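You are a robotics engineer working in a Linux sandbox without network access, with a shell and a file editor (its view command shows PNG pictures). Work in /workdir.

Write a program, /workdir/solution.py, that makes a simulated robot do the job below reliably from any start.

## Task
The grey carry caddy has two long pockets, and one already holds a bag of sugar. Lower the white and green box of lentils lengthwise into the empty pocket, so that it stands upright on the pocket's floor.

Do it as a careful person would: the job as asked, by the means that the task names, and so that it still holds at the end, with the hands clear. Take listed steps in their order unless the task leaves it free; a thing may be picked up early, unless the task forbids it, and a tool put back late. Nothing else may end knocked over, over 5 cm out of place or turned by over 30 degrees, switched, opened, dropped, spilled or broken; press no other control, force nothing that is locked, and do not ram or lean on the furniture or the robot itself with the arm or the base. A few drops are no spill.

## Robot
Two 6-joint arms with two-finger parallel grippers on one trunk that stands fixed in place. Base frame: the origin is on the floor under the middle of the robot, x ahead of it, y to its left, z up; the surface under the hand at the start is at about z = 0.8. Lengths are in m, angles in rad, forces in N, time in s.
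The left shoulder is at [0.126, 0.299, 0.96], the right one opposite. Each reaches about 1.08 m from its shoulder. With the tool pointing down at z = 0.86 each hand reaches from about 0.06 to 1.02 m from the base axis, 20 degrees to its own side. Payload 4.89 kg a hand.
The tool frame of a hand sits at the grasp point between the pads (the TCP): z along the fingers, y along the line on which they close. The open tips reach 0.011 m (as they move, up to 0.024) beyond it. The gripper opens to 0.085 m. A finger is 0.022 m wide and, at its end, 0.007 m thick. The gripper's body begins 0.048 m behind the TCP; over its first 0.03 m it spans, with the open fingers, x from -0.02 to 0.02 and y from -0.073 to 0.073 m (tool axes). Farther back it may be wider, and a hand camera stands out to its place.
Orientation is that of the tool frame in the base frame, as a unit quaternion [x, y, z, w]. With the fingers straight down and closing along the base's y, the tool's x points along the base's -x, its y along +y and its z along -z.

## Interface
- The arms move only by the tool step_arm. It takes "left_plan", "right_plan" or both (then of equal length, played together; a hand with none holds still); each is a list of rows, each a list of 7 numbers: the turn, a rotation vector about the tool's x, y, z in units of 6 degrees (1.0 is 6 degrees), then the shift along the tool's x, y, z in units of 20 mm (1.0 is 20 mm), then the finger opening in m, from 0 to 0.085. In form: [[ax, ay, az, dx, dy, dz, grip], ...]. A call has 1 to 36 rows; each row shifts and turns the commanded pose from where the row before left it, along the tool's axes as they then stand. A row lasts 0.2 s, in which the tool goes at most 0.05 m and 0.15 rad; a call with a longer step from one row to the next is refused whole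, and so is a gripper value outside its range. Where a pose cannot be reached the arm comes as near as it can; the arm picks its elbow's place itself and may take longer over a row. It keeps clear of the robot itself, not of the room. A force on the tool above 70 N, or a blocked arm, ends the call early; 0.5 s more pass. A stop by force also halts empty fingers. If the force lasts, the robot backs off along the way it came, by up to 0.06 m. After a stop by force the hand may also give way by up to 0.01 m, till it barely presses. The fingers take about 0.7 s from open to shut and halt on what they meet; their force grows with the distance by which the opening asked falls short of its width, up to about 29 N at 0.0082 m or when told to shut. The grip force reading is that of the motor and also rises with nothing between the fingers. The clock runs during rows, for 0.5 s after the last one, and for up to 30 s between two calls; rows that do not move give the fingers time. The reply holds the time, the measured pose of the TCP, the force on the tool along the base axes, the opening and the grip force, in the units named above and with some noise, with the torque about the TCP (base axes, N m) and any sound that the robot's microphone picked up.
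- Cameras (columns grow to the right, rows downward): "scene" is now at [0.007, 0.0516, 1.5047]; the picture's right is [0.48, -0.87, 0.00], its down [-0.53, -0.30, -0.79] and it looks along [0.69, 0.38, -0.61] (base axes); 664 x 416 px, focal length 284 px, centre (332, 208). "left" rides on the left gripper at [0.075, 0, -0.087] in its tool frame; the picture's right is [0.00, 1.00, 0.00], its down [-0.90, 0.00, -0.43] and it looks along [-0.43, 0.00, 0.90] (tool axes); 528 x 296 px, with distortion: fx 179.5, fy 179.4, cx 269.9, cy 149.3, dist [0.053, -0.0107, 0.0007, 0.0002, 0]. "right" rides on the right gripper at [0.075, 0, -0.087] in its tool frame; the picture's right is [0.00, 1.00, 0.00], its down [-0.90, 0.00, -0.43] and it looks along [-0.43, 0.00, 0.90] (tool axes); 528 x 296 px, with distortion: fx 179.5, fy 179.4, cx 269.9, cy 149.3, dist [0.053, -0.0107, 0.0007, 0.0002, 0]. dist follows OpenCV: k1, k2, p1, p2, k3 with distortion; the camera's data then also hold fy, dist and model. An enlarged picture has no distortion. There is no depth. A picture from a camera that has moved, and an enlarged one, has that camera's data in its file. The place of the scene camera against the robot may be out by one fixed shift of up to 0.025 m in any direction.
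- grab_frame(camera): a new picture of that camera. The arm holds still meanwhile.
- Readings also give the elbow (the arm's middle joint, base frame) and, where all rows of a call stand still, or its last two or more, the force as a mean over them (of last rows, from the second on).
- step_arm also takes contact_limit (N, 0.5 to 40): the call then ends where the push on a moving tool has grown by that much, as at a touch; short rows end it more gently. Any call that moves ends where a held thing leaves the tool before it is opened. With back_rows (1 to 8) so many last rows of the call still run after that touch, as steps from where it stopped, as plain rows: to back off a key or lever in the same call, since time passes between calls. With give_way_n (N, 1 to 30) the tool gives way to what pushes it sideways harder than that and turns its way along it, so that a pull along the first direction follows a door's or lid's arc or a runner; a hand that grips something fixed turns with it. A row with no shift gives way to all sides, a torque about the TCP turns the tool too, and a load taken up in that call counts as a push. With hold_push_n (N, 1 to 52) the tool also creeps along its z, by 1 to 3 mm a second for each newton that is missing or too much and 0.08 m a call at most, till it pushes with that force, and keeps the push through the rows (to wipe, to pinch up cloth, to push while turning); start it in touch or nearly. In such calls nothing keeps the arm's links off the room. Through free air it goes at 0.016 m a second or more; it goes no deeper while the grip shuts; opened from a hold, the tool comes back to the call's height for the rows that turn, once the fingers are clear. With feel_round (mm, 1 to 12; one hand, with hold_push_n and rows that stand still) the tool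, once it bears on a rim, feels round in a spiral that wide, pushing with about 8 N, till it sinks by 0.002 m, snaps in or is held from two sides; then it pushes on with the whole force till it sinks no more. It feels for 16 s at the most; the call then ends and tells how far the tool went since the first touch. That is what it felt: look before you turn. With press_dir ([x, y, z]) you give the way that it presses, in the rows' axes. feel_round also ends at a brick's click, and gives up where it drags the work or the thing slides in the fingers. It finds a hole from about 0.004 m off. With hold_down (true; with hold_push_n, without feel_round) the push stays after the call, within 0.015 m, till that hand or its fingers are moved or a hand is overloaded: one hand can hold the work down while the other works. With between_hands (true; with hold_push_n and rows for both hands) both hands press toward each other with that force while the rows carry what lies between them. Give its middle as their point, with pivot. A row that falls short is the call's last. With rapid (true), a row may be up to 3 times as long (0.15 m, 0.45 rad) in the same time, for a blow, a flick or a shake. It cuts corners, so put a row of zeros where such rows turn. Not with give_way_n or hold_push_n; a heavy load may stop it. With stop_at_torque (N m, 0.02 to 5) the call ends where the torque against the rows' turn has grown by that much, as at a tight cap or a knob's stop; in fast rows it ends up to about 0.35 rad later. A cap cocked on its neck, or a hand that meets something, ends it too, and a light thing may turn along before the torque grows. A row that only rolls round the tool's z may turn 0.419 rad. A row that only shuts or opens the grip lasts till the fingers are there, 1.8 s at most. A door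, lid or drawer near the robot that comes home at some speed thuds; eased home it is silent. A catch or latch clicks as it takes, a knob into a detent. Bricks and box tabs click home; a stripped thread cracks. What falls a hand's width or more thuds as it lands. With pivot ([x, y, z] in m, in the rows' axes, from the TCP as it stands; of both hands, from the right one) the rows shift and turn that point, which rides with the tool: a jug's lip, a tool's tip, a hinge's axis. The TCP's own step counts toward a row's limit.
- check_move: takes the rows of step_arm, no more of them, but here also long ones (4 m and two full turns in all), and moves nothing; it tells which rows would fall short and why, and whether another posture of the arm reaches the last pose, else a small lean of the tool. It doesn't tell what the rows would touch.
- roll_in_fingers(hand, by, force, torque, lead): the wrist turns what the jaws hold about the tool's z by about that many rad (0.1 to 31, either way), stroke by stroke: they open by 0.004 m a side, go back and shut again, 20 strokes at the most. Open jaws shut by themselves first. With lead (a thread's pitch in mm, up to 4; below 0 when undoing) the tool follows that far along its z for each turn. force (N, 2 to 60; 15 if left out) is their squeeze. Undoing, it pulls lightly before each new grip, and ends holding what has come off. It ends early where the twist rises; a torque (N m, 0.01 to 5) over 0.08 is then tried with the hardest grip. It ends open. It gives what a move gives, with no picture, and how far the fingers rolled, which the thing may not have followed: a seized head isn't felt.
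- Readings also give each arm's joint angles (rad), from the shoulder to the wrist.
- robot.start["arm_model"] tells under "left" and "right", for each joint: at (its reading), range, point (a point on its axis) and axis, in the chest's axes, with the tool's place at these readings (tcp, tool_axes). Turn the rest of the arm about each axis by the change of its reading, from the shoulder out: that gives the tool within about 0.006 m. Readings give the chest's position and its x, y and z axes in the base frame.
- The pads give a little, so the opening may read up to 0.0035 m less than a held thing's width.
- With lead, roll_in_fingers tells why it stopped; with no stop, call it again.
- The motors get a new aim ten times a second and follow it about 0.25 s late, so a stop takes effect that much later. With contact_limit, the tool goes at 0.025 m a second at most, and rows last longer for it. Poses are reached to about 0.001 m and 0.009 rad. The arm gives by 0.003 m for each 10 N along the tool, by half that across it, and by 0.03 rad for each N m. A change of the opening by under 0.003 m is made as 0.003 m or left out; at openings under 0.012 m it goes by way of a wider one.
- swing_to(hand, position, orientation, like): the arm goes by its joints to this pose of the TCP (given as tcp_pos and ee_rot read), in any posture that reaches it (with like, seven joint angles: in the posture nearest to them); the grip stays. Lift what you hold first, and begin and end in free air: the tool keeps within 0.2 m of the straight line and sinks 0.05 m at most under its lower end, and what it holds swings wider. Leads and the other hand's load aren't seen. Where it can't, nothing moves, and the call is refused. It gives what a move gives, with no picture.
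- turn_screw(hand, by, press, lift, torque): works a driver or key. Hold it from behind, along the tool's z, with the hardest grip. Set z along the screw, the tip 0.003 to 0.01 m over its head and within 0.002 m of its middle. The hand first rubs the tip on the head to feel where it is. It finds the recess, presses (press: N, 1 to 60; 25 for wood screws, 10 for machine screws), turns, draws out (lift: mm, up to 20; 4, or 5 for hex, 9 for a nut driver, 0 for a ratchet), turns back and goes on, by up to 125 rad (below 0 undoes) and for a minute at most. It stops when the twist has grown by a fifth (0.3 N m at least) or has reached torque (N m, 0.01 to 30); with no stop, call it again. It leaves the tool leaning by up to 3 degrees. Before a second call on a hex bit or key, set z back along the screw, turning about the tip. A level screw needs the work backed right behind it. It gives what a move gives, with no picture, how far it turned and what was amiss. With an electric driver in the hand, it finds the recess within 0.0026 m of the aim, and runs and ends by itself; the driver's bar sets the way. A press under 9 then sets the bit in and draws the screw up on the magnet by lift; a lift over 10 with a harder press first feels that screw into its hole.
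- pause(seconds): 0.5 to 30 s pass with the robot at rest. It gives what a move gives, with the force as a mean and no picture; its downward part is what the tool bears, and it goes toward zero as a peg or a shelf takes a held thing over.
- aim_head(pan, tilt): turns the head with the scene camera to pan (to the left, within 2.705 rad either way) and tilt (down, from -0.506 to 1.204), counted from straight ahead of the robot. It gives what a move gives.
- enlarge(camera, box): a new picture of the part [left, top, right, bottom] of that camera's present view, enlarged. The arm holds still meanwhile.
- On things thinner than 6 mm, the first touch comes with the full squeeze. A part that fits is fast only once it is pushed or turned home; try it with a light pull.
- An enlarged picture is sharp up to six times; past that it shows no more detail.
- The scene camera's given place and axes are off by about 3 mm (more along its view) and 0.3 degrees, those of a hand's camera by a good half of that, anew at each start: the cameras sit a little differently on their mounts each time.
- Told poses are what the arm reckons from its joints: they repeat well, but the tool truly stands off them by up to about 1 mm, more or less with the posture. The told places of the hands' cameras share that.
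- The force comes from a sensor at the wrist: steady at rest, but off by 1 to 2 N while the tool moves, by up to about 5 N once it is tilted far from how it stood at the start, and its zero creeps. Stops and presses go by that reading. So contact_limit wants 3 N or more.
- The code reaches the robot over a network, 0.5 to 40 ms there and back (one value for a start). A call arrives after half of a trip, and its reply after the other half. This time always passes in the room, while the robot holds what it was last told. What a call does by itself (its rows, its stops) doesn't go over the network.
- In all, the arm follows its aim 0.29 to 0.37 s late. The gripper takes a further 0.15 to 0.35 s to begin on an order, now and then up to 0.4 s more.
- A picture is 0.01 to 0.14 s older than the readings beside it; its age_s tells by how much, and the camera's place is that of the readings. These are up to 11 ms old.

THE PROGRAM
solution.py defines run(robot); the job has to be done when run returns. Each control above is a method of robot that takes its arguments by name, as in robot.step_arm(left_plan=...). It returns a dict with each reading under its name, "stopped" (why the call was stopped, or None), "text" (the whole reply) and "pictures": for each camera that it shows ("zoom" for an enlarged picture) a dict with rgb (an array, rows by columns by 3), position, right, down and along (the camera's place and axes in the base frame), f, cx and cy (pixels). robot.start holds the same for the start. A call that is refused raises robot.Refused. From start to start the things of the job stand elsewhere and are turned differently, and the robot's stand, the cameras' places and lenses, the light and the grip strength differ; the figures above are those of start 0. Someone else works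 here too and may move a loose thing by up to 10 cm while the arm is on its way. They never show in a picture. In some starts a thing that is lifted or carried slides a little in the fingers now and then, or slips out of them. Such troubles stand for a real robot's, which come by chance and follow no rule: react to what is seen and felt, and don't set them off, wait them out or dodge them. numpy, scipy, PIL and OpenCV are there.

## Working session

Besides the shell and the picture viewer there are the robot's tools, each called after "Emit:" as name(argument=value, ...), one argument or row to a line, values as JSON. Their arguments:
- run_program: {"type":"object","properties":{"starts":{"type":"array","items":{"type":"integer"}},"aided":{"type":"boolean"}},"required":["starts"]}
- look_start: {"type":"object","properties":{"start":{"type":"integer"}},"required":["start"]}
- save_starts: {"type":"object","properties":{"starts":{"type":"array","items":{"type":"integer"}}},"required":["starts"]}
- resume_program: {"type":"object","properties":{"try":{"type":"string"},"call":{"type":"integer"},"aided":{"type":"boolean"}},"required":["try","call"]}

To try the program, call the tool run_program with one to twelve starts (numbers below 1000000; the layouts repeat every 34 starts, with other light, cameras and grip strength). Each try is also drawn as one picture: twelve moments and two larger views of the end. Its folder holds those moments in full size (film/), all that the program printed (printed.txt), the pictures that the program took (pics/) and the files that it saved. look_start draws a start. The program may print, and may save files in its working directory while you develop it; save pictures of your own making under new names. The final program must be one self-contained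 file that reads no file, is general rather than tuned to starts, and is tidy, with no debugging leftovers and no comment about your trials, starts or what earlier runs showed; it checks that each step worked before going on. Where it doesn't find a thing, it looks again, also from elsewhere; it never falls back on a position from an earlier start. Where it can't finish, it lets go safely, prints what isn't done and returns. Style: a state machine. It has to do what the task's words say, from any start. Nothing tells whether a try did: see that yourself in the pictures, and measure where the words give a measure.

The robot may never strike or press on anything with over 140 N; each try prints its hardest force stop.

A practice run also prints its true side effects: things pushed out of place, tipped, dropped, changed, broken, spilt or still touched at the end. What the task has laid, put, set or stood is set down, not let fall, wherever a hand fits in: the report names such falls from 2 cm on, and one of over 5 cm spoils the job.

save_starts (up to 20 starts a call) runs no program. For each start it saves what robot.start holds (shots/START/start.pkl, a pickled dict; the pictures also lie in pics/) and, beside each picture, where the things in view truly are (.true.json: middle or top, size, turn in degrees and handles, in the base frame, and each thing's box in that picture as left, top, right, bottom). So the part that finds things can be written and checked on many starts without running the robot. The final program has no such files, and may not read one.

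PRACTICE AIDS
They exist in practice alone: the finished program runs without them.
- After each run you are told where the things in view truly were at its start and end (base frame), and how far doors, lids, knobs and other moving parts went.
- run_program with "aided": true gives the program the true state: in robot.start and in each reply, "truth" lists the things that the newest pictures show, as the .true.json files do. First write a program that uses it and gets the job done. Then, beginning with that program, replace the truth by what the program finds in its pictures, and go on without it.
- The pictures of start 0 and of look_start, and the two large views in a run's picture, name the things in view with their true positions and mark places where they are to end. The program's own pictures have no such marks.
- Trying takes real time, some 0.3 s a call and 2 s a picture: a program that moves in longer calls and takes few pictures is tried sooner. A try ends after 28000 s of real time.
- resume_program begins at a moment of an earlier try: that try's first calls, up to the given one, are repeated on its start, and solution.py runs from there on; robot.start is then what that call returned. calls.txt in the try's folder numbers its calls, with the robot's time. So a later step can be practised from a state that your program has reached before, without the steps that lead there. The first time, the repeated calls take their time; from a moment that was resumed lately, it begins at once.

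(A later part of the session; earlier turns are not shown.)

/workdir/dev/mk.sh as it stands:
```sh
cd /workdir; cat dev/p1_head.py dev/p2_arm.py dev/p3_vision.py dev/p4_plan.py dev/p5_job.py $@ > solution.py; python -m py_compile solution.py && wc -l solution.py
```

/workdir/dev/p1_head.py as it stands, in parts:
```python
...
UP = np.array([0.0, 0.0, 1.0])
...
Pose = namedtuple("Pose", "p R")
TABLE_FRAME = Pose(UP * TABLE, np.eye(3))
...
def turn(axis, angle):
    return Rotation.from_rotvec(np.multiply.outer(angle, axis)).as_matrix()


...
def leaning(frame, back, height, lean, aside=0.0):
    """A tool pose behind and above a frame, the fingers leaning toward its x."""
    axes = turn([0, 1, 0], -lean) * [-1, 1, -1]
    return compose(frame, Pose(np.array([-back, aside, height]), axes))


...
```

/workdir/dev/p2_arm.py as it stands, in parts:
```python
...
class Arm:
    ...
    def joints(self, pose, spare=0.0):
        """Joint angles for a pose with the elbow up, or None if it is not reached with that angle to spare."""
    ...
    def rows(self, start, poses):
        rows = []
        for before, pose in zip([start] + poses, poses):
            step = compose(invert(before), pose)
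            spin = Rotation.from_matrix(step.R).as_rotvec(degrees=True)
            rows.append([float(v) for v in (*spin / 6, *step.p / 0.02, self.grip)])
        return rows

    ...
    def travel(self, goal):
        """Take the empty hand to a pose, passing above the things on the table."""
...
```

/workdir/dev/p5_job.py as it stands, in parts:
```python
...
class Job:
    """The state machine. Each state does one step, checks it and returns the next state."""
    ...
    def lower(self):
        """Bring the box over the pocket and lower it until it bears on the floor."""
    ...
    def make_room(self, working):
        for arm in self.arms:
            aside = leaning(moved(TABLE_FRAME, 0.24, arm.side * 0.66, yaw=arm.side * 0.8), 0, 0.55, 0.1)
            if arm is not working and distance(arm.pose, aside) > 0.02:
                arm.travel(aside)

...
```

Emit:
run_program(
  starts=[3,4,5,14,15,30],
)

```text
start 3: the program ran to its end; ended at 58 s after 30 calls; force stops 0; side effects: none; picture: runs/011_start3/film.png
truly, at the start (base frame, m): lentils box middle [0.485, -0.247, 0.885], turned -138.0 degrees; cereal bowl middle [0.644, -0.459, 0.834], turned -135.0 degrees; tumbler middle [0.506, -0.527, 0.846], turned -135.0 degrees; bag of sugar middle [0.871, 0.19, 0.873], turned -135.0 degrees; kitchen timer dial middle [0.594, -0.622, 0.848], turned to 0.0 degrees (shut 0.0, open 355.0); trivet middle [0.831, -0.279, 0.809], turned -135.0 degrees; carry caddy middle [0.912, 0.149, 0.905], turned -135.0 degrees; kitchen timer middle [0.594, -0.622, 0.817], turned -135.0 degrees; lid middle [0.764, -0.622, 0.859], turned -45.0 degrees
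truly, at the end (base frame, m): lentils box middle [0.902, 0.037, 0.889], turned -136.0 degrees; sponge middle [0.863, -0.127, 0.816]
truly, parts that move: kitchen timer dial turns from 0 (shut) to 355 (open) degrees: 0 at the start, 0 to 0 on the way, 0 at the end; cutlery drawer slides from 0 (shut) to 330 (open) mm: 0 at the start, 0 to 0 on the way, 0 at the end; small plate knob turns from 0 (shut) to -250 (open) degrees: -0 at the start, -0 to -0 on the way, -0 at the end
The box of lentils stands in the pocket.

start 4: the program ran to its end; ended at 371 s after 184 calls; force stops 0; side effects: none; picture: runs/011_start4/film.png
truly, at the start (base frame, m): lentils box middle [0.561, -0.17, 0.885], turned -164.0 degrees; cereal bowl middle [0.643, -0.46, 0.834], turned -135.0 degrees; bag of sugar middle [0.871, 0.19, 0.873], turned -135.0 degrees; tumbler middle [0.506, -0.527, 0.846], turned -135.0 degrees; carry caddy middle [0.912, 0.148, 0.905], turned -135.0 degrees; trivet middle [0.831, -0.279, 0.809], turned -135.0 degrees; kitchen timer dial middle [0.594, -0.622, 0.848], turned to 0.0 degrees (shut 0.0, open 355.0); lid middle [0.764, -0.622, 0.859], turned -45.0 degrees; kitchen timer middle [0.594, -0.622, 0.817], turned -135.0 degrees; food box middle [0.764, -0.622, 0.83], turned -45.0 degrees; pasta bowl middle [0.976, -0.467, 0.822], turned -135.0 degrees; sponge middle [0.863, -0.127, 0.816]
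truly, at the end (base frame, m): lentils box middle [0.643, -0.101, 0.885], turned -139.0 degrees; sponge middle [0.863, -0.127, 0.816]; trivet middle [0.831, -0.279, 0.809], turned -135.0 degrees
truly, parts that move: kitchen timer dial turns from 0 (shut) to 355 (open) degrees: 0 at the start, 0 to 0 on the way, 0 at the end; cutlery drawer slides from 0 (shut) to 330 (open) mm: 0 at the start, 0 to 0 on the way, 0 at the end
Setback: the caddy is no longer where it was.
Setback: stopped in row 9 (right hand): the held thing left the tool; the commanded pose i
Setback: the caddy is no longer where it was.
Setback: the caddy is no longer where it was.
Setback: stopped in row 7 (right hand): the held thing left the tool; the commanded pose i
Setback: the left hand fell short of [0.225 0.013 1.098].
Setback: the left hand fell short of [0.226 0.015 1.098].
Setback: the box has slid out of its grasp.
Setback: the box slipped from the fingers.
Setback: stopped in row 10 (right hand): the held thing left the tool; the commanded pose 
Setback: stopped in row 6 (right hand): the held thing left the tool; the commanded pose i
Not done: the box of lentils is not standing in the caddy's empty pocket.

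start 5: the program ran to its end; ended at 56 s after 30 calls; force stops 0; side effects: none; picture: runs/011_start5/film.png
truly, at the start (base frame, m): lentils box middle [0.46, -0.212, 0.885], turned 102.0 degrees; trivet middle [0.795, -0.315, 0.809], turned -135.0 degrees; cereal bowl middle [0.608, -0.495, 0.834], turned -135.0 degrees; sponge middle [0.827, -0.163, 0.816]; lid middle [0.728, -0.658, 0.859], turned -45.0 degrees; pasta bowl middle [0.94, -0.502, 0.822], turned -135.0 degrees; tumbler middle [0.47, -0.562, 0.846], turned -135.0 degrees; food box middle [0.728, -0.658, 0.83], turned -45.0 degrees; kitchen timer dial middle [0.559, -0.658, 0.848], turned to 0.0 degrees (shut 0.0, open 355.0); bag of sugar middle [0.835, 0.155, 0.873], turned -135.0 degrees; kitchen timer middle [0.559, -0.658, 0.817], turned -135.0 degrees; cutlery drawer middle [0.679, -0.184, 0.685], slid to 0.0 (shut 0.0, open 0.33); carry caddy middle [0.877, 0.113, 0.905], turned -135.0 degrees; serving spoon middle [0.841, -0.622, 0.811], turned -45.0 degrees
truly, at the end (base frame, m): lentils box middle [0.864, 0.004, 0.889], turned 45.0 degrees; sponge middle [0.827, -0.163, 0.816]
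truly, parts that move: kitchen timer dial turns from 0 (shut) to 355 (open) degrees: 0 at the start, 0 to 0 on the way, 0 at the end; cutlery drawer slides from 0 (shut) to 330 (open) mm: 0 at the start, 0 to 0 on the way, 0 at the end; small plate knob turns from 0 (shut) to -250 (open) degrees: -0 at the start, -0 to -0 on the way, -0 at the end
The box of lentils stands in the pocket.

start 14: the program ran to its end; ended at 226 s after 83 calls; force stops 0; side effects: none; picture: runs/011_start14/film.png
truly, at the start (base frame, m): lentils box middle [0.479, -0.364, 0.885], turned -25.0 degrees; cereal bowl middle [0.644, -0.459, 0.834], turned -135.0 degrees; lid middle [0.764, -0.622, 0.859], turned -45.0 degrees; tumbler middle [0.506, -0.527, 0.846], turned -135.0 degrees; kitchen timer dial middle [0.594, -0.622, 0.848], turned to 0.0 degrees (shut 0.0, open 355.0); food box middle [0.764, -0.622, 0.83], turned -45.0 degrees; trivet middle [0.831, -0.279, 0.809], turned -135.0 degrees; kitchen timer middle [0.594, -0.622, 0.817], turned -135.0 degrees; pasta bowl middle [0.976, -0.467, 0.822], turned -135.0 degrees; serving spoon middle [0.877, -0.587, 0.811], turned -45.0 degrees; bag of sugar middle [0.871, 0.19, 0.873], turned -135.0 degrees; sponge middle [0.863, -0.127, 0.816]; spoon rest middle [0.732, -0.753, 0.814], turned -45.0 degrees; carry caddy middle [0.912, 0.149, 0.905], turned -135.0 degrees; cutlery drawer middle [0.715, -0.149, 0.685], slid to 0.0 (shut 0.0, open 0.33)
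truly, at the end (base frame, m): lentils box middle [0.479, -0.364, 0.885], turned -25.0 degrees; tumbler middle [0.506, -0.527, 0.846], turned -135.0 degrees; cereal bowl middle [0.644, -0.459, 0.834], turned -135.0 degrees
truly, parts that move: kitchen timer dial turns from 0 (shut) to 355 (open) degrees: 0 at the start, 0 to 0 on the way, 0 at the end; cutlery drawer slides from 0 (shut) to 330 (open) mm: 0 at the start, 0 to 0 on the way, 0 at the end
Setback: it found no way there; nothing moved.
Setback: the left hand fell short of [ 0.409 -0.337  1.14 ].
Setback: the left hand fell short of [ 0.408 -0.332  1.14 ].
Setback: the left hand fell short of [ 0.408 -0.334  1.14 ].
Setback: the left hand fell short of [ 0.407 -0.336  1.14 ].
Setback: the left hand fell short of [ 0.408 -0.334  1.14 ].
Setback: the left hand fell short of [ 0.408 -0.332  1.14 ].
Setback: the box is not seen standing in the pocket.
Setback: the left hand fell short of [ 0.407 -0.336  1.14 ].
Setback: the left hand fell short of [ 0.409 -0.336  1.14 ].
Setback: the left hand fell short of [ 0.407 -0.333  1.14 ].
Not done: the box of lentils is not standing in the caddy's empty pocket.

start 15: the program ran to its end; ended at 220 s after 103 calls; force stops 0; side effects: none; picture: runs/011_start15/film.png
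truly, at the start (base frame, m): lentils box middle [0.394, 0.117, 0.885], turned 136.0 degrees; tumbler middle [0.68, -0.065, 0.846], turned -90.0 degrees; bag of sugar middle [0.432, 0.7, 0.873], turned -90.0 degrees; cereal bowl middle [0.73, 0.08, 0.834], turned -90.0 degrees; carry caddy middle [0.49, 0.7, 0.905], turned -90.0 degrees; kitchen timer dial middle [0.81, -0.07, 0.848], turned to 0.0 degrees (shut 0.0, open 355.0); kitchen timer middle [0.81, -0.07, 0.817], turned -90.0 degrees; sponge middle [0.65, 0.47, 0.816]; lid middle [0.93, 0.05, 0.859], turned 0.0 degrees
truly, at the end (base frame, m): lentils box middle [0.557, 0.613, 0.889], turned -89.0 degrees; sponge middle [0.65, 0.47, 0.816]
truly, parts that move: kitchen timer dial turns from 0 (shut) to 355 (open) degrees: 0 at the start, 0 to 0 on the way, 0 at the end; cutlery drawer slides from 0 (shut) to 330 (open) mm: 0 at the start, 0 to 0 on the way, 0 at the end; small plate knob turns from 0 (shut) to -250 (open) degrees: -0 at the start, -0 to -0 on the way, -0 at the end
Setback: stopped in row 6 (left hand): the held thing left the tool; the commanded pose is
Setback: the left hand fell short of [ 0.415 -0.28   1.22 ].
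Setback: stopped in row 15 (left hand): the held thing left the tool; the commanded pose i
Setback: the box is no longer where it was.
Setback: the caddy is no longer where it was.
The box of lentils stands in the pocket.

start 30: the program ran to its end; ended at 59 s after 30 calls; force stops 0; side effects: none; picture: runs/011_start30/film.png
truly, at the start (base frame, m): lentils box middle [0.444, 0.396, 0.885], turned 158.0 degrees; bag of sugar middle [0.431, 0.7, 0.873], turned -90.0 degrees; carry caddy middle [0.49, 0.7, 0.905], turned -90.0 degrees; tumbler middle [0.68, -0.065, 0.846], turned -90.0 degrees; cereal bowl middle [0.73, 0.08, 0.834], turned -90.0 degrees; sponge middle [0.65, 0.47, 0.816]; kitchen timer dial middle [0.81, -0.07, 0.848], turned to 0.0 degrees (shut 0.0, open 355.0); trivet middle [0.735, 0.34, 0.809], turned -90.0 degrees
truly, at the end (base frame, m): lentils box middle [0.556, 0.613, 0.889], turned 91.0 degrees; sponge middle [0.65, 0.47, 0.816]
truly, parts that move: kitchen timer dial turns from 0 (shut) to 355 (open) degrees: 0 at the start, 0 to 0 on the way, 0 at the end; cutlery drawer slides from 0 (shut) to 330 (open) mm: 0 at the start, 0 to 0 on the way, 0 at the end; small plate knob turns from 0 (shut) to -250 (open) degrees: -0 at the start, -0 to -0 on the way, -0 at the end
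The box of lentils stands in the pocket.
```

```bash
cd /workdir && cut -c1-130 runs/011_start4/notes.txt | grep -v "fit box [BS]" | head -230
```

```text
>> survey 0.0 None
   fit caddy U (0.9075,0.1530,0.8000,44.6) 0.75
   fit box U (0.5630,-0.1687,0.8000,-164.6) 0.9
>> inspect 7.9 None
   fit caddy U (0.9122,0.1482,0.8000,44.8) 0.57
>> choose 18.2 None
   plan right lean 50 (0.5630,-0.1687,0.8000,15.4) rest (0.5630,-0.1687,0.8000,15.4) caddy (0.9122,0.1482,0.8000,44.8)
>> aim 18.2 right op 0.0851
   fit box U (0.5624,-0.1676,0.8000,18.3) 0.45
>> approach 20.7 right op 0.0851
   fit box U (0.5602,-0.1700,0.8000,16.8) 0.23
>> grasp 27.9 right op 0.0851
>> lift 30.0 right op 0.0471
   slide [-0.  0.  0.] 0.3
>> carry 32.8 right op 0.0471
   slide [0.5 0.  0. ] 0.0
   fit caddy U (0.9089,0.1463,0.8000,44.7) 0.29
PRINT Setback: the caddy is no longer where it was.
>> set_down 35.7 right op 0.0471
>> leave_caddy 35.7 right op 0.0471
   stopped stopped in row 11 (right hand): the force on the tool changed by as much as was asked; the commanded pose now lies on t
   touch 0.0
>> let_go 48.2 right op 0.0471
>> choose 53.2 right op 0.0851
   plan right lean 50 (0.5624,-0.1676,0.8000,18.3) rest (0.5624,-0.1676,0.8000,18.3) caddy (0.9122,0.1482,0.8000,44.8)
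>> aim 53.2 right op 0.0851
   fit box U (0.5614,-0.1650,0.8000,20.1) 0.44
>> approach 57.3 right op 0.0851
   fit box U (0.5638,-0.1640,0.8000,20.6) 0.15
>> grasp 64.5 right op 0.0851
>> lift 67.1 right op 0.0471
   slide [ 0.5  0.  -0.3] 0.0
>> carry 69.9 right op 0.0471
   stopped stopped in row 9 (right hand): the held thing left the tool; the commanded pose is now the measured one
PRINT Setback: stopped in row 9 (right hand): the held thing left the tool; the commanded pose is now the measured one.
>> clear_hands 72.6 right op 0.0032
>> survey 75.8 right op 0.0851
   fit caddy U (0.9098,0.1490,0.8000,45.4) 0.93
   fit box U (0.6977,-0.0628,0.8000,40.3) 0.83
>> choose 82.2 right op 0.0851
   plan right lean 50 (0.6977,-0.0628,0.8000,40.3) rest (0.6977,-0.0628,0.8000,40.3) caddy (0.9098,0.1490,0.8000,45.4)
>> aim 82.2 right op 0.0851
   fit box U (0.6960,-0.0666,0.8000,38.5) 0.46
>> approach 92.5 right op 0.0851
   fit box U (0.6953,-0.0649,0.8000,39.9) 0.21
>> grasp 99.7 right op 0.0851
>> lift 101.6 right op 0.0471
   slide [ 0.5  0.  -0.5] 0.3
>> carry 104.4 right op 0.0471
   slide [0.  0.  0.3] 0.0
   fit caddy U (0.9104,0.1450,0.8000,44.7) 0.29
PRINT Setback: the caddy is no longer where it was.
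>> set_down 106.4 right op 0.0471
>> leave_caddy 106.4 right op 0.0471
   stopped stopped in row 11 (right hand): the force on the tool changed by as much as was asked; the commanded pose now lies on t
   touch 0.0
>> let_go 117.3 right op 0.0471
>> choose 122.4 right op 0.0851
   plan right lean 50 (0.6960,-0.0666,0.8000,38.5) rest (0.6960,-0.0666,0.8000,38.5) caddy (0.9098,0.1490,0.8000,45.4)
>> aim 122.4 right op 0.0851
   fit box U (0.6983,-0.0671,0.8000,36.6) 0.45
>> approach 126.5 right op 0.0851
   fit box U (0.6966,-0.0653,0.8000,38.4) 0.21
>> grasp 133.6 right op 0.0851
>> lift 135.5 right op 0.0471
   slide [0.5 0.  0. ] 0.0
>> carry 138.3 right op 0.0471
   slide [-0.5  0.   0.2] 0.3
   fit caddy U (0.9092,0.1473,0.8000,45.0) 0.3
PRINT Setback: the caddy is no longer where it was.
>> set_down 140.3 right op 0.0471
>> leave_caddy 140.3 right op 0.0471
   stopped stopped in row 11 (right hand): the force on the tool changed by as much as was asked; the commanded pose now lies on t
   touch 0.4
>> let_go 151.1 right op 0.0471
>> choose 156.4 right op 0.0851
   plan right lean 50 (0.6983,-0.0671,0.8000,36.6) rest (0.6983,-0.0671,0.8000,36.6) caddy (0.9098,0.1490,0.8000,45.4)
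>> aim 156.4 right op 0.0851
   fit box U (0.6965,-0.0653,0.8000,39.8) 0.46
>> approach 160.5 right op 0.0851
   fit box U (0.6979,-0.0668,0.8000,38.0) 0.19
>> grasp 167.6 right op 0.0851
>> lift 170.2 right op 0.0471
   stopped stopped in row 7 (right hand): the held thing left the tool; the commanded pose is now the measured one
PRINT Setback: stopped in row 7 (right hand): the held thing left the tool; the commanded pose is now the measured one.
>> clear_hands 172.2 right op 0.0
>> survey 175.8 right op 0.0851
   fit caddy U (0.4318,0.2425,0.8000,47.8) 0.36
   fit box U (0.6816,-0.0824,0.8000,34.9) 0.62
>> choose 181.8 right op 0.0851
   plan left lean 50 (0.6816,-0.0824,0.8000,34.9) rest (0.6816,-0.0824,0.8000,34.9) caddy (0.4318,0.2425,0.8000,47.8)
>> aim 181.8 left op 0.0851
   fit box U (0.6785,-0.0814,0.8000,38.4) 0.44
>> approach 192.9 left op 0.0851
   fit box U (0.5357,-0.1882,0.8000,45.0) 0.13
>> aim 195.2 left op 0.0851
   fit box U (0.6752,-0.0797,0.8000,41.2) 0.43
>> approach 199.2 left op 0.0851
>> grasp 206.2 left op 0.0851
>> lift 208.8 left op 0.0471
   slide [-0.5  0.   0.2] 0.3
>> carry 211.6 left op 0.0471
PRINT Setback: the left hand fell short of [0.225 0.013 1.098].
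>> set_down 215.2 left op 0.0471
>> leave_caddy 215.2 left op 0.0471
   stopped stopped in row 11 (left hand): the force on the tool changed by as much as was asked; the commanded pose now lies on th
   touch 0.3
>> let_go 227.3 left op 0.0471
>> choose 232.3 left op 0.0851
   plan left lean 50 (0.6752,-0.0797,0.8000,41.2) rest (0.6752,-0.0797,0.8000,41.2) caddy (0.4318,0.2425,0.8000,47.8)
>> aim 232.3 left op 0.0851
   fit box U (0.6776,-0.0809,0.8000,38.5) 0.44
>> approach 236.4 left op 0.0851
   fit box U (0.5376,-0.1919,0.8000,43.2) 0.18
>> grasp 243.6 left op 0.0851
>> lift 246.2 left op 0.0471
   slide [ 1.  0. -0.] 0.6
>> carry 249.0 left op 0.0471
PRINT Setback: the left hand fell short of [0.226 0.015 1.098].
>> set_down 253.2 left op 0.0471
>> leave_caddy 253.2 left op 0.0471
   stopped stopped in row 11 (left hand): the force on the tool changed by as much as was asked; the commanded pose now lies on th
   touch 1.1
>> let_go 265.1 left op 0.0471
>> choose 270.4 left op 0.0851
   plan left lean 50 (0.6776,-0.0809,0.8000,38.6) rest (0.6776,-0.0809,0.8000,38.6) caddy (0.4318,0.2425,0.8000,47.8)
>> aim 270.4 left op 0.0851
   fit box U (0.6734,-0.0767,0.8000,41.3) 0.46
>> approach 274.5 left op 0.0851
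   fit box U (0.5443,-0.1989,0.8000,43.2) 0.2
>> aim 276.8 left op 0.0851
   fit box U (0.6759,-0.0794,0.8000,37.1) 0.45
>> approach 280.8 left op 0.0851
>> grasp 287.8 left op 0.0851
>> lift 290.1 left op 0.0471
PRINT Setback: the box has slid out of its grasp.
>> set_down 292.9 left op 0.0421
>> leave_caddy 292.9 left op 0.0421
   stopped stopped in row 8 (left hand): the held thing left the tool; the commanded pose is now the measured one
PRINT Setback: the box slipped from the fingers.
>> clear_hands 301.0 left op 0.0
>> survey 306.1 left op 0.0851
   fit caddy U (0.9098,0.1485,0.8000,45.2) 0.87
   fit box U (0.6606,-0.0903,0.8000,37.0) 0.89
>> choose 313.3 left op 0.0851
   plan right lean 50 (0.6606,-0.0903,0.8000,37.0) rest (0.6606,-0.0903,0.8000,37.0) caddy (0.9098,0.1485,0.8000,45.2)
>> aim 313.3 right op 0.0851
   fit box U (0.6559,-0.0902,0.8000,39.3) 0.44
>> approach 324.5 right op 0.0851
   fit box U (0.6570,-0.0929,0.8000,37.0) 0.16
>> grasp 331.6 right op 0.0851
>> lift 334.2 right op 0.0471
   stopped stopped in row 10 (right hand): the held thing left the tool; the commanded pose is now the measured one
PRINT Setback: stopped in row 10 (right hand): the held thing left the tool; the commanded pose is now the measured one.
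>> clear_hands 336.7 right op 0.0
>> survey 340.1 right op 0.0851
   fit caddy U (0.9075,0.1525,0.8000,45.0) 0.73
   fit box U (0.6474,-0.1025,0.8000,38.8) 0.81
>> choose 345.7 right op 0.0851
   plan right lean 50 (0.6474,-0.1025,0.8000,38.8) rest (0.6474,-0.1025,0.8000,38.8) caddy (0.9075,0.1525,0.8000,45.0)
>> aim 345.7 right op 0.0851
   fit box U (0.6421,-0.0999,0.8000,41.3) 0.43
>> approach 356.1 right op 0.0851
   fit box U (0.6450,-0.0988,0.8000,39.8) 0.16
>> grasp 363.3 right op 0.0851
>> lift 365.9 right op 0.0471
   stopped stopped in row 6 (right hand): the held thing left the tool; the commanded pose is now the measured one
PRINT Setback: stopped in row 6 (right hand): the held thing left the tool; the commanded pose is now the measured one.
>> give_up 367.7 right op 0.0092
PRINT Not done: the box of lentils is not standing in the caddy's empty pocket.
>> clear_hands 367.7 right op 0.0092
```

```bash
cd /workdir && cut -c1-130 runs/011_start15/notes.txt | grep -v "fit box [BS]" | head -130; grep -h -A3 "carry" runs/011_start{3,5,30}/notes.txt
```

```text
>> survey 0.0 None
   fit caddy U (0.4895,0.6998,0.8000,90.0) 0.57
   fit box U (0.3919,0.1153,0.8000,-222.2) 0.96
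>> inspect 8.0 None
   fit caddy U (0.4878,0.6981,0.8000,90.0) 0.59
>> choose 18.8 None
   plan left lean 30 (0.3919,0.1153,0.8000,-42.2) rest (0.3919,0.1153,0.8000,-42.2) caddy (0.4878,0.6981,0.8000,90.0)
>> aim 18.8 left op 0.0852
   fit box U (0.3957,0.1125,0.8000,-225.4) 0.58
>> approach 23.4 left op 0.0852
   fit box U (0.3931,0.1160,0.8000,-224.1) 0.51
>> grasp 30.1 left op 0.0852
>> lift 32.4 left op 0.0473
   stopped stopped in row 6 (left hand): the held thing left the tool; the commanded pose is now the measured one
PRINT Setback: stopped in row 6 (left hand): the held thing left the tool; the commanded pose is now the measured one.
>> clear_hands 34.0 left op 0.0
>> survey 37.5 left op 0.0847
   fit caddy U (0.7050,-0.2801,0.8000,0.0) 0.49
   fit box U (0.5197,0.7400,0.8000,90.0) 0.24
>> verify 43.8 left op 0.0847
PRINT Setback: the left hand fell short of [ 0.415 -0.28   1.22 ].
>> clear_hands 57.2 left op 0.0847
>> survey 57.2 left op 0.0847
   fit caddy U (0.4901,0.6997,0.8000,89.8) 0.6
   fit box U (0.3705,0.1349,0.8000,-224.6) 0.96
>> choose 63.7 left op 0.0847
   plan right lean 40 (0.3705,0.1349,0.8000,-224.6) rest (0.3705,0.1349,0.8000,-190.2) caddy None
>> aim 63.7 right op 0.0852
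   fit box U (0.3740,0.1381,0.8000,-227.8) 0.51
>> approach 74.2 right op 0.0852
   fit box U (0.3706,0.1346,0.8000,-224.6) 0.46
>> grasp 80.7 right op 0.0852
>> lift 83.2 right op 0.0473
   slide [0. 0. 0.] 0.0
>> set_down 84.9 right op 0.0473
>> leave_caddy 84.9 right op 0.0473
   stopped stopped in row 6 (right hand): the force on the tool changed by as much as was asked; the commanded pose now lies on th
   touch 0.6
>> let_go 91.9 right op 0.0473
>> choose 96.8 right op 0.0852
   plan left lean 30 (0.3740,0.1381,0.8000,-13.5) rest (0.3740,0.1381,0.8000,-13.5) caddy (0.4901,0.6997,0.8000,89.8)
>> aim 96.8 left op 0.0847
   fit box U (0.3745,0.1340,0.8000,-195.0) 0.56
>> approach 109.2 left op 0.0847
   fit box U (0.3734,0.1339,0.8000,-194.6) 0.47
>> grasp 115.8 left op 0.0847
>> lift 118.1 left op 0.0475
   slide [-1.5  0.  -0.4] 4.0
>> carry 120.8 left op 0.0473
   stopped stopped in row 15 (left hand): the held thing left the tool; the commanded pose is now the measured one
PRINT Setback: stopped in row 15 (left hand): the held thing left the tool; the commanded pose is now the measured one.
>> set_down 124.6 left op 0.0295
>> leave_caddy 124.6 left op 0.0295
   touch -12.1
>> let_go 137.1 left op 0.0
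>> choose 142.2 left op 0.0847
   plan left lean 30 (0.3745,0.1340,0.8000,-15.0) rest (0.3745,0.1340,0.8000,-15.0) caddy (0.4901,0.6997,0.8000,89.8)
>> aim 142.2 left op 0.0847
   fit box U (0.2458,0.1412,0.8000,-235.8) 0.1
PRINT Setback: the box is no longer where it was.
>> clear_hands 145.7 left op 0.0847
>> survey 145.7 left op 0.0847
   fit caddy U (0.7664,-0.3697,0.8000,0.7) 0.4
   fit box U (0.5298,0.7779,0.8000,-263.0) 0.19
>> verify 153.4 left op 0.0847
   fit caddy U (0.8568,-0.3875,0.8000,-269.6) 0.3
PRINT Setback: the caddy is no longer where it was.
>> clear_hands 164.0 left op 0.0847
>> survey 164.0 left op 0.0847
   fit caddy U (0.4895,0.7009,0.8000,90.0) 0.58
   fit box U (0.4094,0.2823,0.8000,44.1) 0.78
>> choose 169.8 left op 0.0847
   plan left lean 50 (0.4094,0.2823,0.8000,44.1) rest (0.4094,0.2823,0.8000,44.1) caddy (0.4895,0.7009,0.8000,90.0)
>> aim 169.8 left op 0.0847
   fit box U (0.4143,0.2841,0.8000,41.7) 0.51
>> approach 181.3 left op 0.0847
   fit box U (0.4073,0.2858,0.8000,48.8) 0.26
>> grasp 189.2 left op 0.0847
>> lift 191.4 left op 0.0473
   slide [0.4 0.  1.8] 2.0
>> carry 194.1 left op 0.0473
   slide [-1.6  0.   2.2] 2.6
   fit caddy U (0.4873,0.6979,0.8000,-269.8) 0.31
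>> lower 197.3 left op 0.0473
   slide [-1.3  0.   3.9] 4.0
   stopped stopped in row 11 (left hand): the force on the tool changed by as much as was asked; the commanded pose now lies on th
   touch 1.1
>> let_go 211.2 left op 0.0473
>> verify 216.3 left op 0.0852
   fit caddy U (0.4857,0.6971,0.8000,-269.6) 0.59
   fit top U (0.5544,0.6135,0.8040,-269.6) 0.38
PRINT The box of lentils stands in the pocket.
>> carry 31.2 right op 0.0477
   slide [-1.   0.   0.5] 0.6
   fit caddy U (0.9118,0.1484,0.8000,45.2) 0.32
>> lower 35.0 right op 0.0477
--
>> carry 30.7 right op 0.0471
   slide [0.  0.  0.2] 0.3
   fit caddy U (0.8785,0.1132,0.8000,44.6) 0.32
>> lower 34.1 right op 0.0471
--
>> carry 32.8 left op 0.0476
   slide [0.5 0.  0. ] 0.3
   fit caddy U (0.4873,0.6987,0.8000,-269.8) 0.32
>> lower 36.7 left op 0.0476
```

```bash
cd /workdir && python - <<'E'
import pickle,cv2,numpy as np
ims=[]
L=pickle.load(open('runs/011_start4/log.pkl','rb'))
def add(l,t):
    im=l['pic']['rgb'][:,:,::-1].copy(); cv2.putText(im,t,(5,15),0,.5,(0,0,255),1); ims.append(im)
add([l for l in L if l['tag']=='carry'][0],'carry 4');add([l for l in L if l['tag']=='approach'][5],'approach 4')
add([l for l in L if l['tag']=='lift'][-1],'lift 4 flaps')
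for k,l in enumerate([l for l in L if l['tag']=='survey'][2:6]): add(l,'survey4 %d %s'%(k//2+1,l['cam']))
L=pickle.load(open('runs/011_start15/log.pkl','rb'))
for k,l in enumerate([l for l in L if l['tag']=='survey'][2:4]): add(l,'survey15 1 '+l['cam'])
cv2.imwrite('pics/a.png',np.vstack([np.hstack(ims[i:i+3]) for i in range(0,9,3)]))
E
sed -n 1,25p runs/011_start14/calls.txt | cut -c1-220
```

```text
1 2.6 s step_arm
2 4.3 s step_arm
3 6.7 s step_arm
4 6.7 s grab_frame
5 6.8 s grab_frame
6 13.9 s step_arm
7 16.7 s step_arm
8 16.7 s grab_frame
9 21.6 s step_arm
10 25.2 s step_arm
11 28.8 s step_arm
12 28.9 s grab_frame
13 28.9 s grab_frame
14 37.0 s step_arm
15 40.8 s step_arm
16 41.6 s step_arm
17 46.0 s step_arm
18 47.3 s step_arm
19 49.5 s step_arm
20 49.5 s grab_frame
21 49.5 s grab_frame
22 55.9 s step_arm
23 60.5 s step_arm
24 61.4 s step_arm
25 65.6 s step_arm
```

View /workdir/pics/a.png

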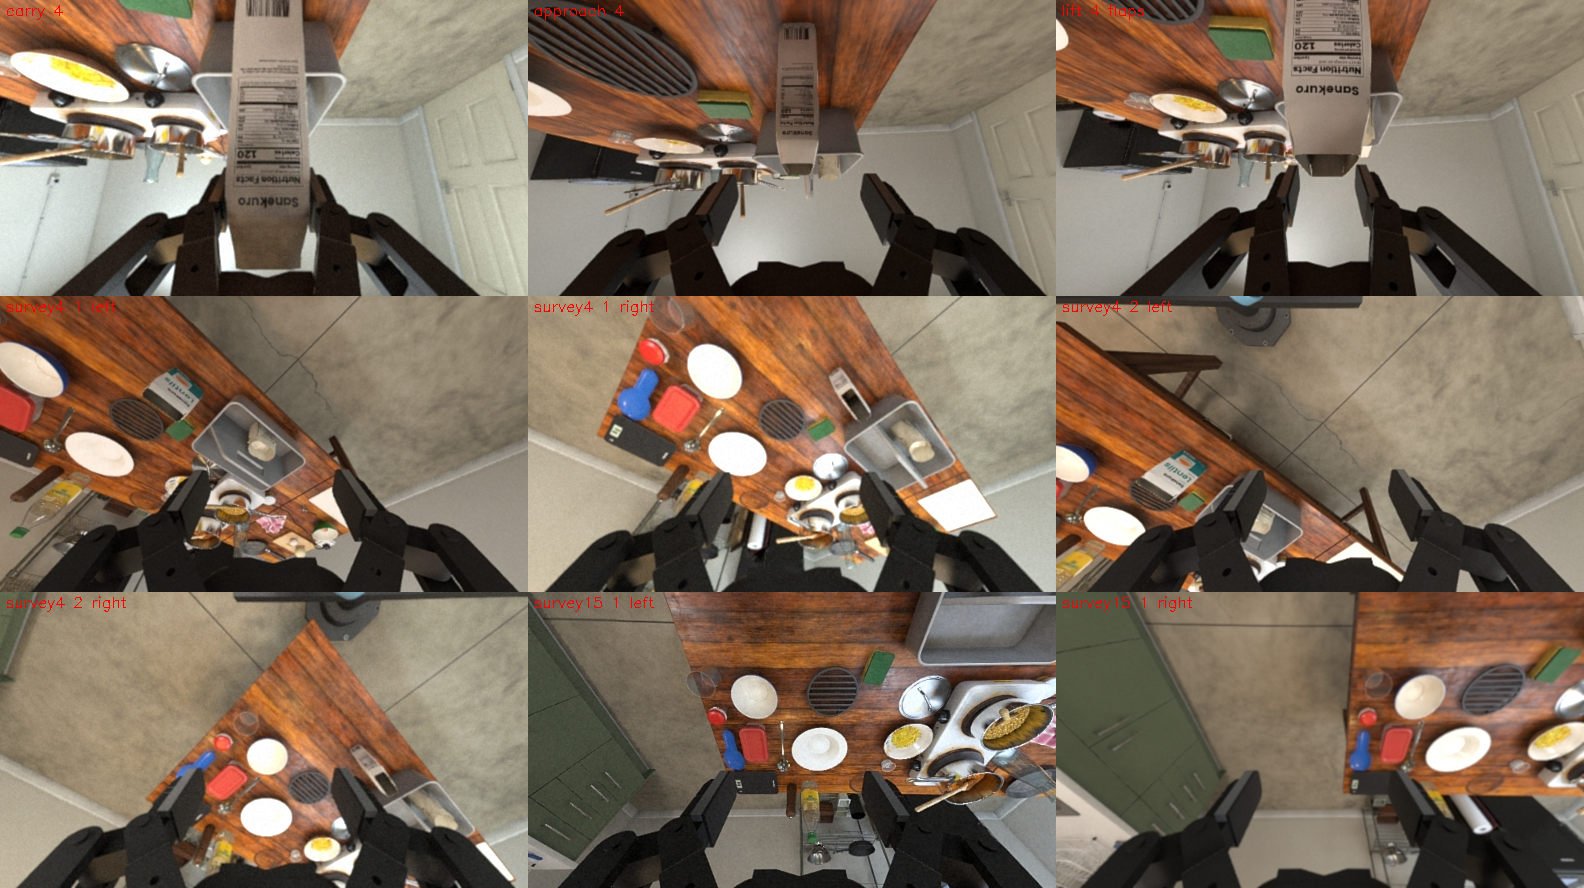

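```bash
cd /workdir && cat > dev/x1.py <<'E'

def run(robot):
    job=Job(robot);f=open('notes.txt','w')
    for a in job.arms: a.travel(leaning(TABLE_FRAME,-.47,.55,.15,a.side*.33))
    a=job.arms[0];job.make_room(a)
    a.travel(leaning(TABLE_FRAME,-.55,.4,0,0))
    first=True
    for z in (.14,.34):
      for x in (.2,.25,.3,.35,.4,.45,.5,.6):
        row=''
        for y in (.1,0,-.1,-.2,-.3,-.4,-.5):
            g=leaning(TABLE_FRAME,-x,z,0,y);g=Pose(g.p,turn(UP,-.7)@g.R)
            if a.joints(g) is None: row+=' ?';continue
            r=robot.check_move(left_plan=a.rows(a.pose,[g]))
            if first: f.write(str({k:v for k,v in r.items() if k!='pictures'})[:900]+'\n');first=False
            t=r['text'];ok='short' not in t or 'no row' in t.lower()
            row+=' .' if ok else ' X'
            if not ok and x==.3: f.write(t[:300]+'\n')
        f.write(f'{z} {x:.2f} {row}\n')
E
sh dev/mk.sh dev/x1.py
```

```text
1012 solution.py
```

Emit:
run_program(
  starts=[14],
  aided=true,
)

```text
start 14: the program ran to its end; ended at 13 s after 85 calls; force stops 0; side effects: none; picture: runs/012_start14/film.png
truly, at the start (base frame, m): lentils box middle [0.479, -0.364, 0.885], turned -25.0 degrees; cereal bowl middle [0.644, -0.459, 0.834], turned -135.0 degrees; lid middle [0.764, -0.622, 0.859], turned -45.0 degrees; tumbler middle [0.506, -0.527, 0.846], turned -135.0 degrees; kitchen timer dial middle [0.594, -0.622, 0.848], turned to 0.0 degrees (shut 0.0, open 355.0); food box middle [0.764, -0.622, 0.83], turned -45.0 degrees; trivet middle [0.831, -0.279, 0.809], turned -135.0 degrees; kitchen timer middle [0.594, -0.622, 0.817], turned -135.0 degrees; pasta bowl middle [0.976, -0.467, 0.822], turned -135.0 degrees; serving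 spoon middle [0.877, -0.587, 0.811], turned -45.0 degrees; bag of sugar middle [0.871, 0.19, 0.873], turned -135.0 degrees; sponge middle [0.863, -0.127, 0.816]; spoon rest middle [0.732, -0.753, 0.814], turned -45.0 degrees; carry caddy middle [0.912, 0.149, 0.905], turned -135.0 degrees; cutlery drawer middle [0.715, -0.149, 0.685], slid to 0.0 (shut 0.0, open 0.33)
truly, at the end (base frame, m): lentils box middle [0.479, -0.364, 0.885], turned -25.0 degrees
truly, parts that move: kitchen timer dial turns from 0 (shut) to 355 (open) degrees: 0 at the start, 0 to 0 on the way, 0 at the end; cutlery drawer slides from 0 (shut) to 330 (open) mm: 0 at the start, 0 to 0 on the way, 0 at the end
```

```bash
cd /workdir && cat $(ls -d runs/* | tail -1)/notes.txt
```

```text
{'stopped': None, 'text': 'every row is in reach', 'every row is in reach': '', 'truth': [{'name': 'lentils box', 'centre': [0.479, -0.364, 0.885], 'size': [0.115, 0.048, 0.17], 'yaw': -25.0, 'tilt': 0, 'foot_top_z': [0.8, 0.97]}]}
0.14 0.20  . . . X X X ?
0.14 0.25  . . . . X X ?
left hand would fall short: row 1 (row 1: the arm would meet the other arm; short by 0.038 m and 0.052 rad; no clear posture reaches the last pose from here)
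left hand would fall short: row 1 (row 1: the arm would meet the other arm; short by 0.101 m and 0.122 rad; no clear posture reaches the last pose from here)
0.14 0.30  . . . . X X ?
0.14 0.35  . . . . . . ?
0.14 0.40  . . . . . . ?
0.14 0.45  . . . . . ? ?
0.14 0.50  . . . . . ? ?
0.14 0.60  . . . . ? ? ?
0.34 0.20  . . . X X ? ?
0.34 0.25  . . . X X ? ?
left hand would fall short: row 1 (row 1: the arm would meet the other arm; short by 0.016 m and 0.035 rad; no clear posture reaches the last pose from here; it does with the tool turned by [-0.192, 0.175, 0.0] rad about the base axes)
left hand would fall short: row 1 (row 1: the arm would meet the other arm; short by 0.056 m and 0.105 rad; no clear posture reaches the last pose from here; it does with the tool turned by [-0.401, 0.332, 0.0] rad about the base axes)
0.34 0.30  . . . X X ? ?
0.34 0.35  . . . . X ? ?
0.34 0.40  . . . . . ? ?
0.34 0.45  . . . . ? ? ?
0.34 0.50  . . . . ? ? ?
0.34 0.60  . . . ? ? ? ?
```

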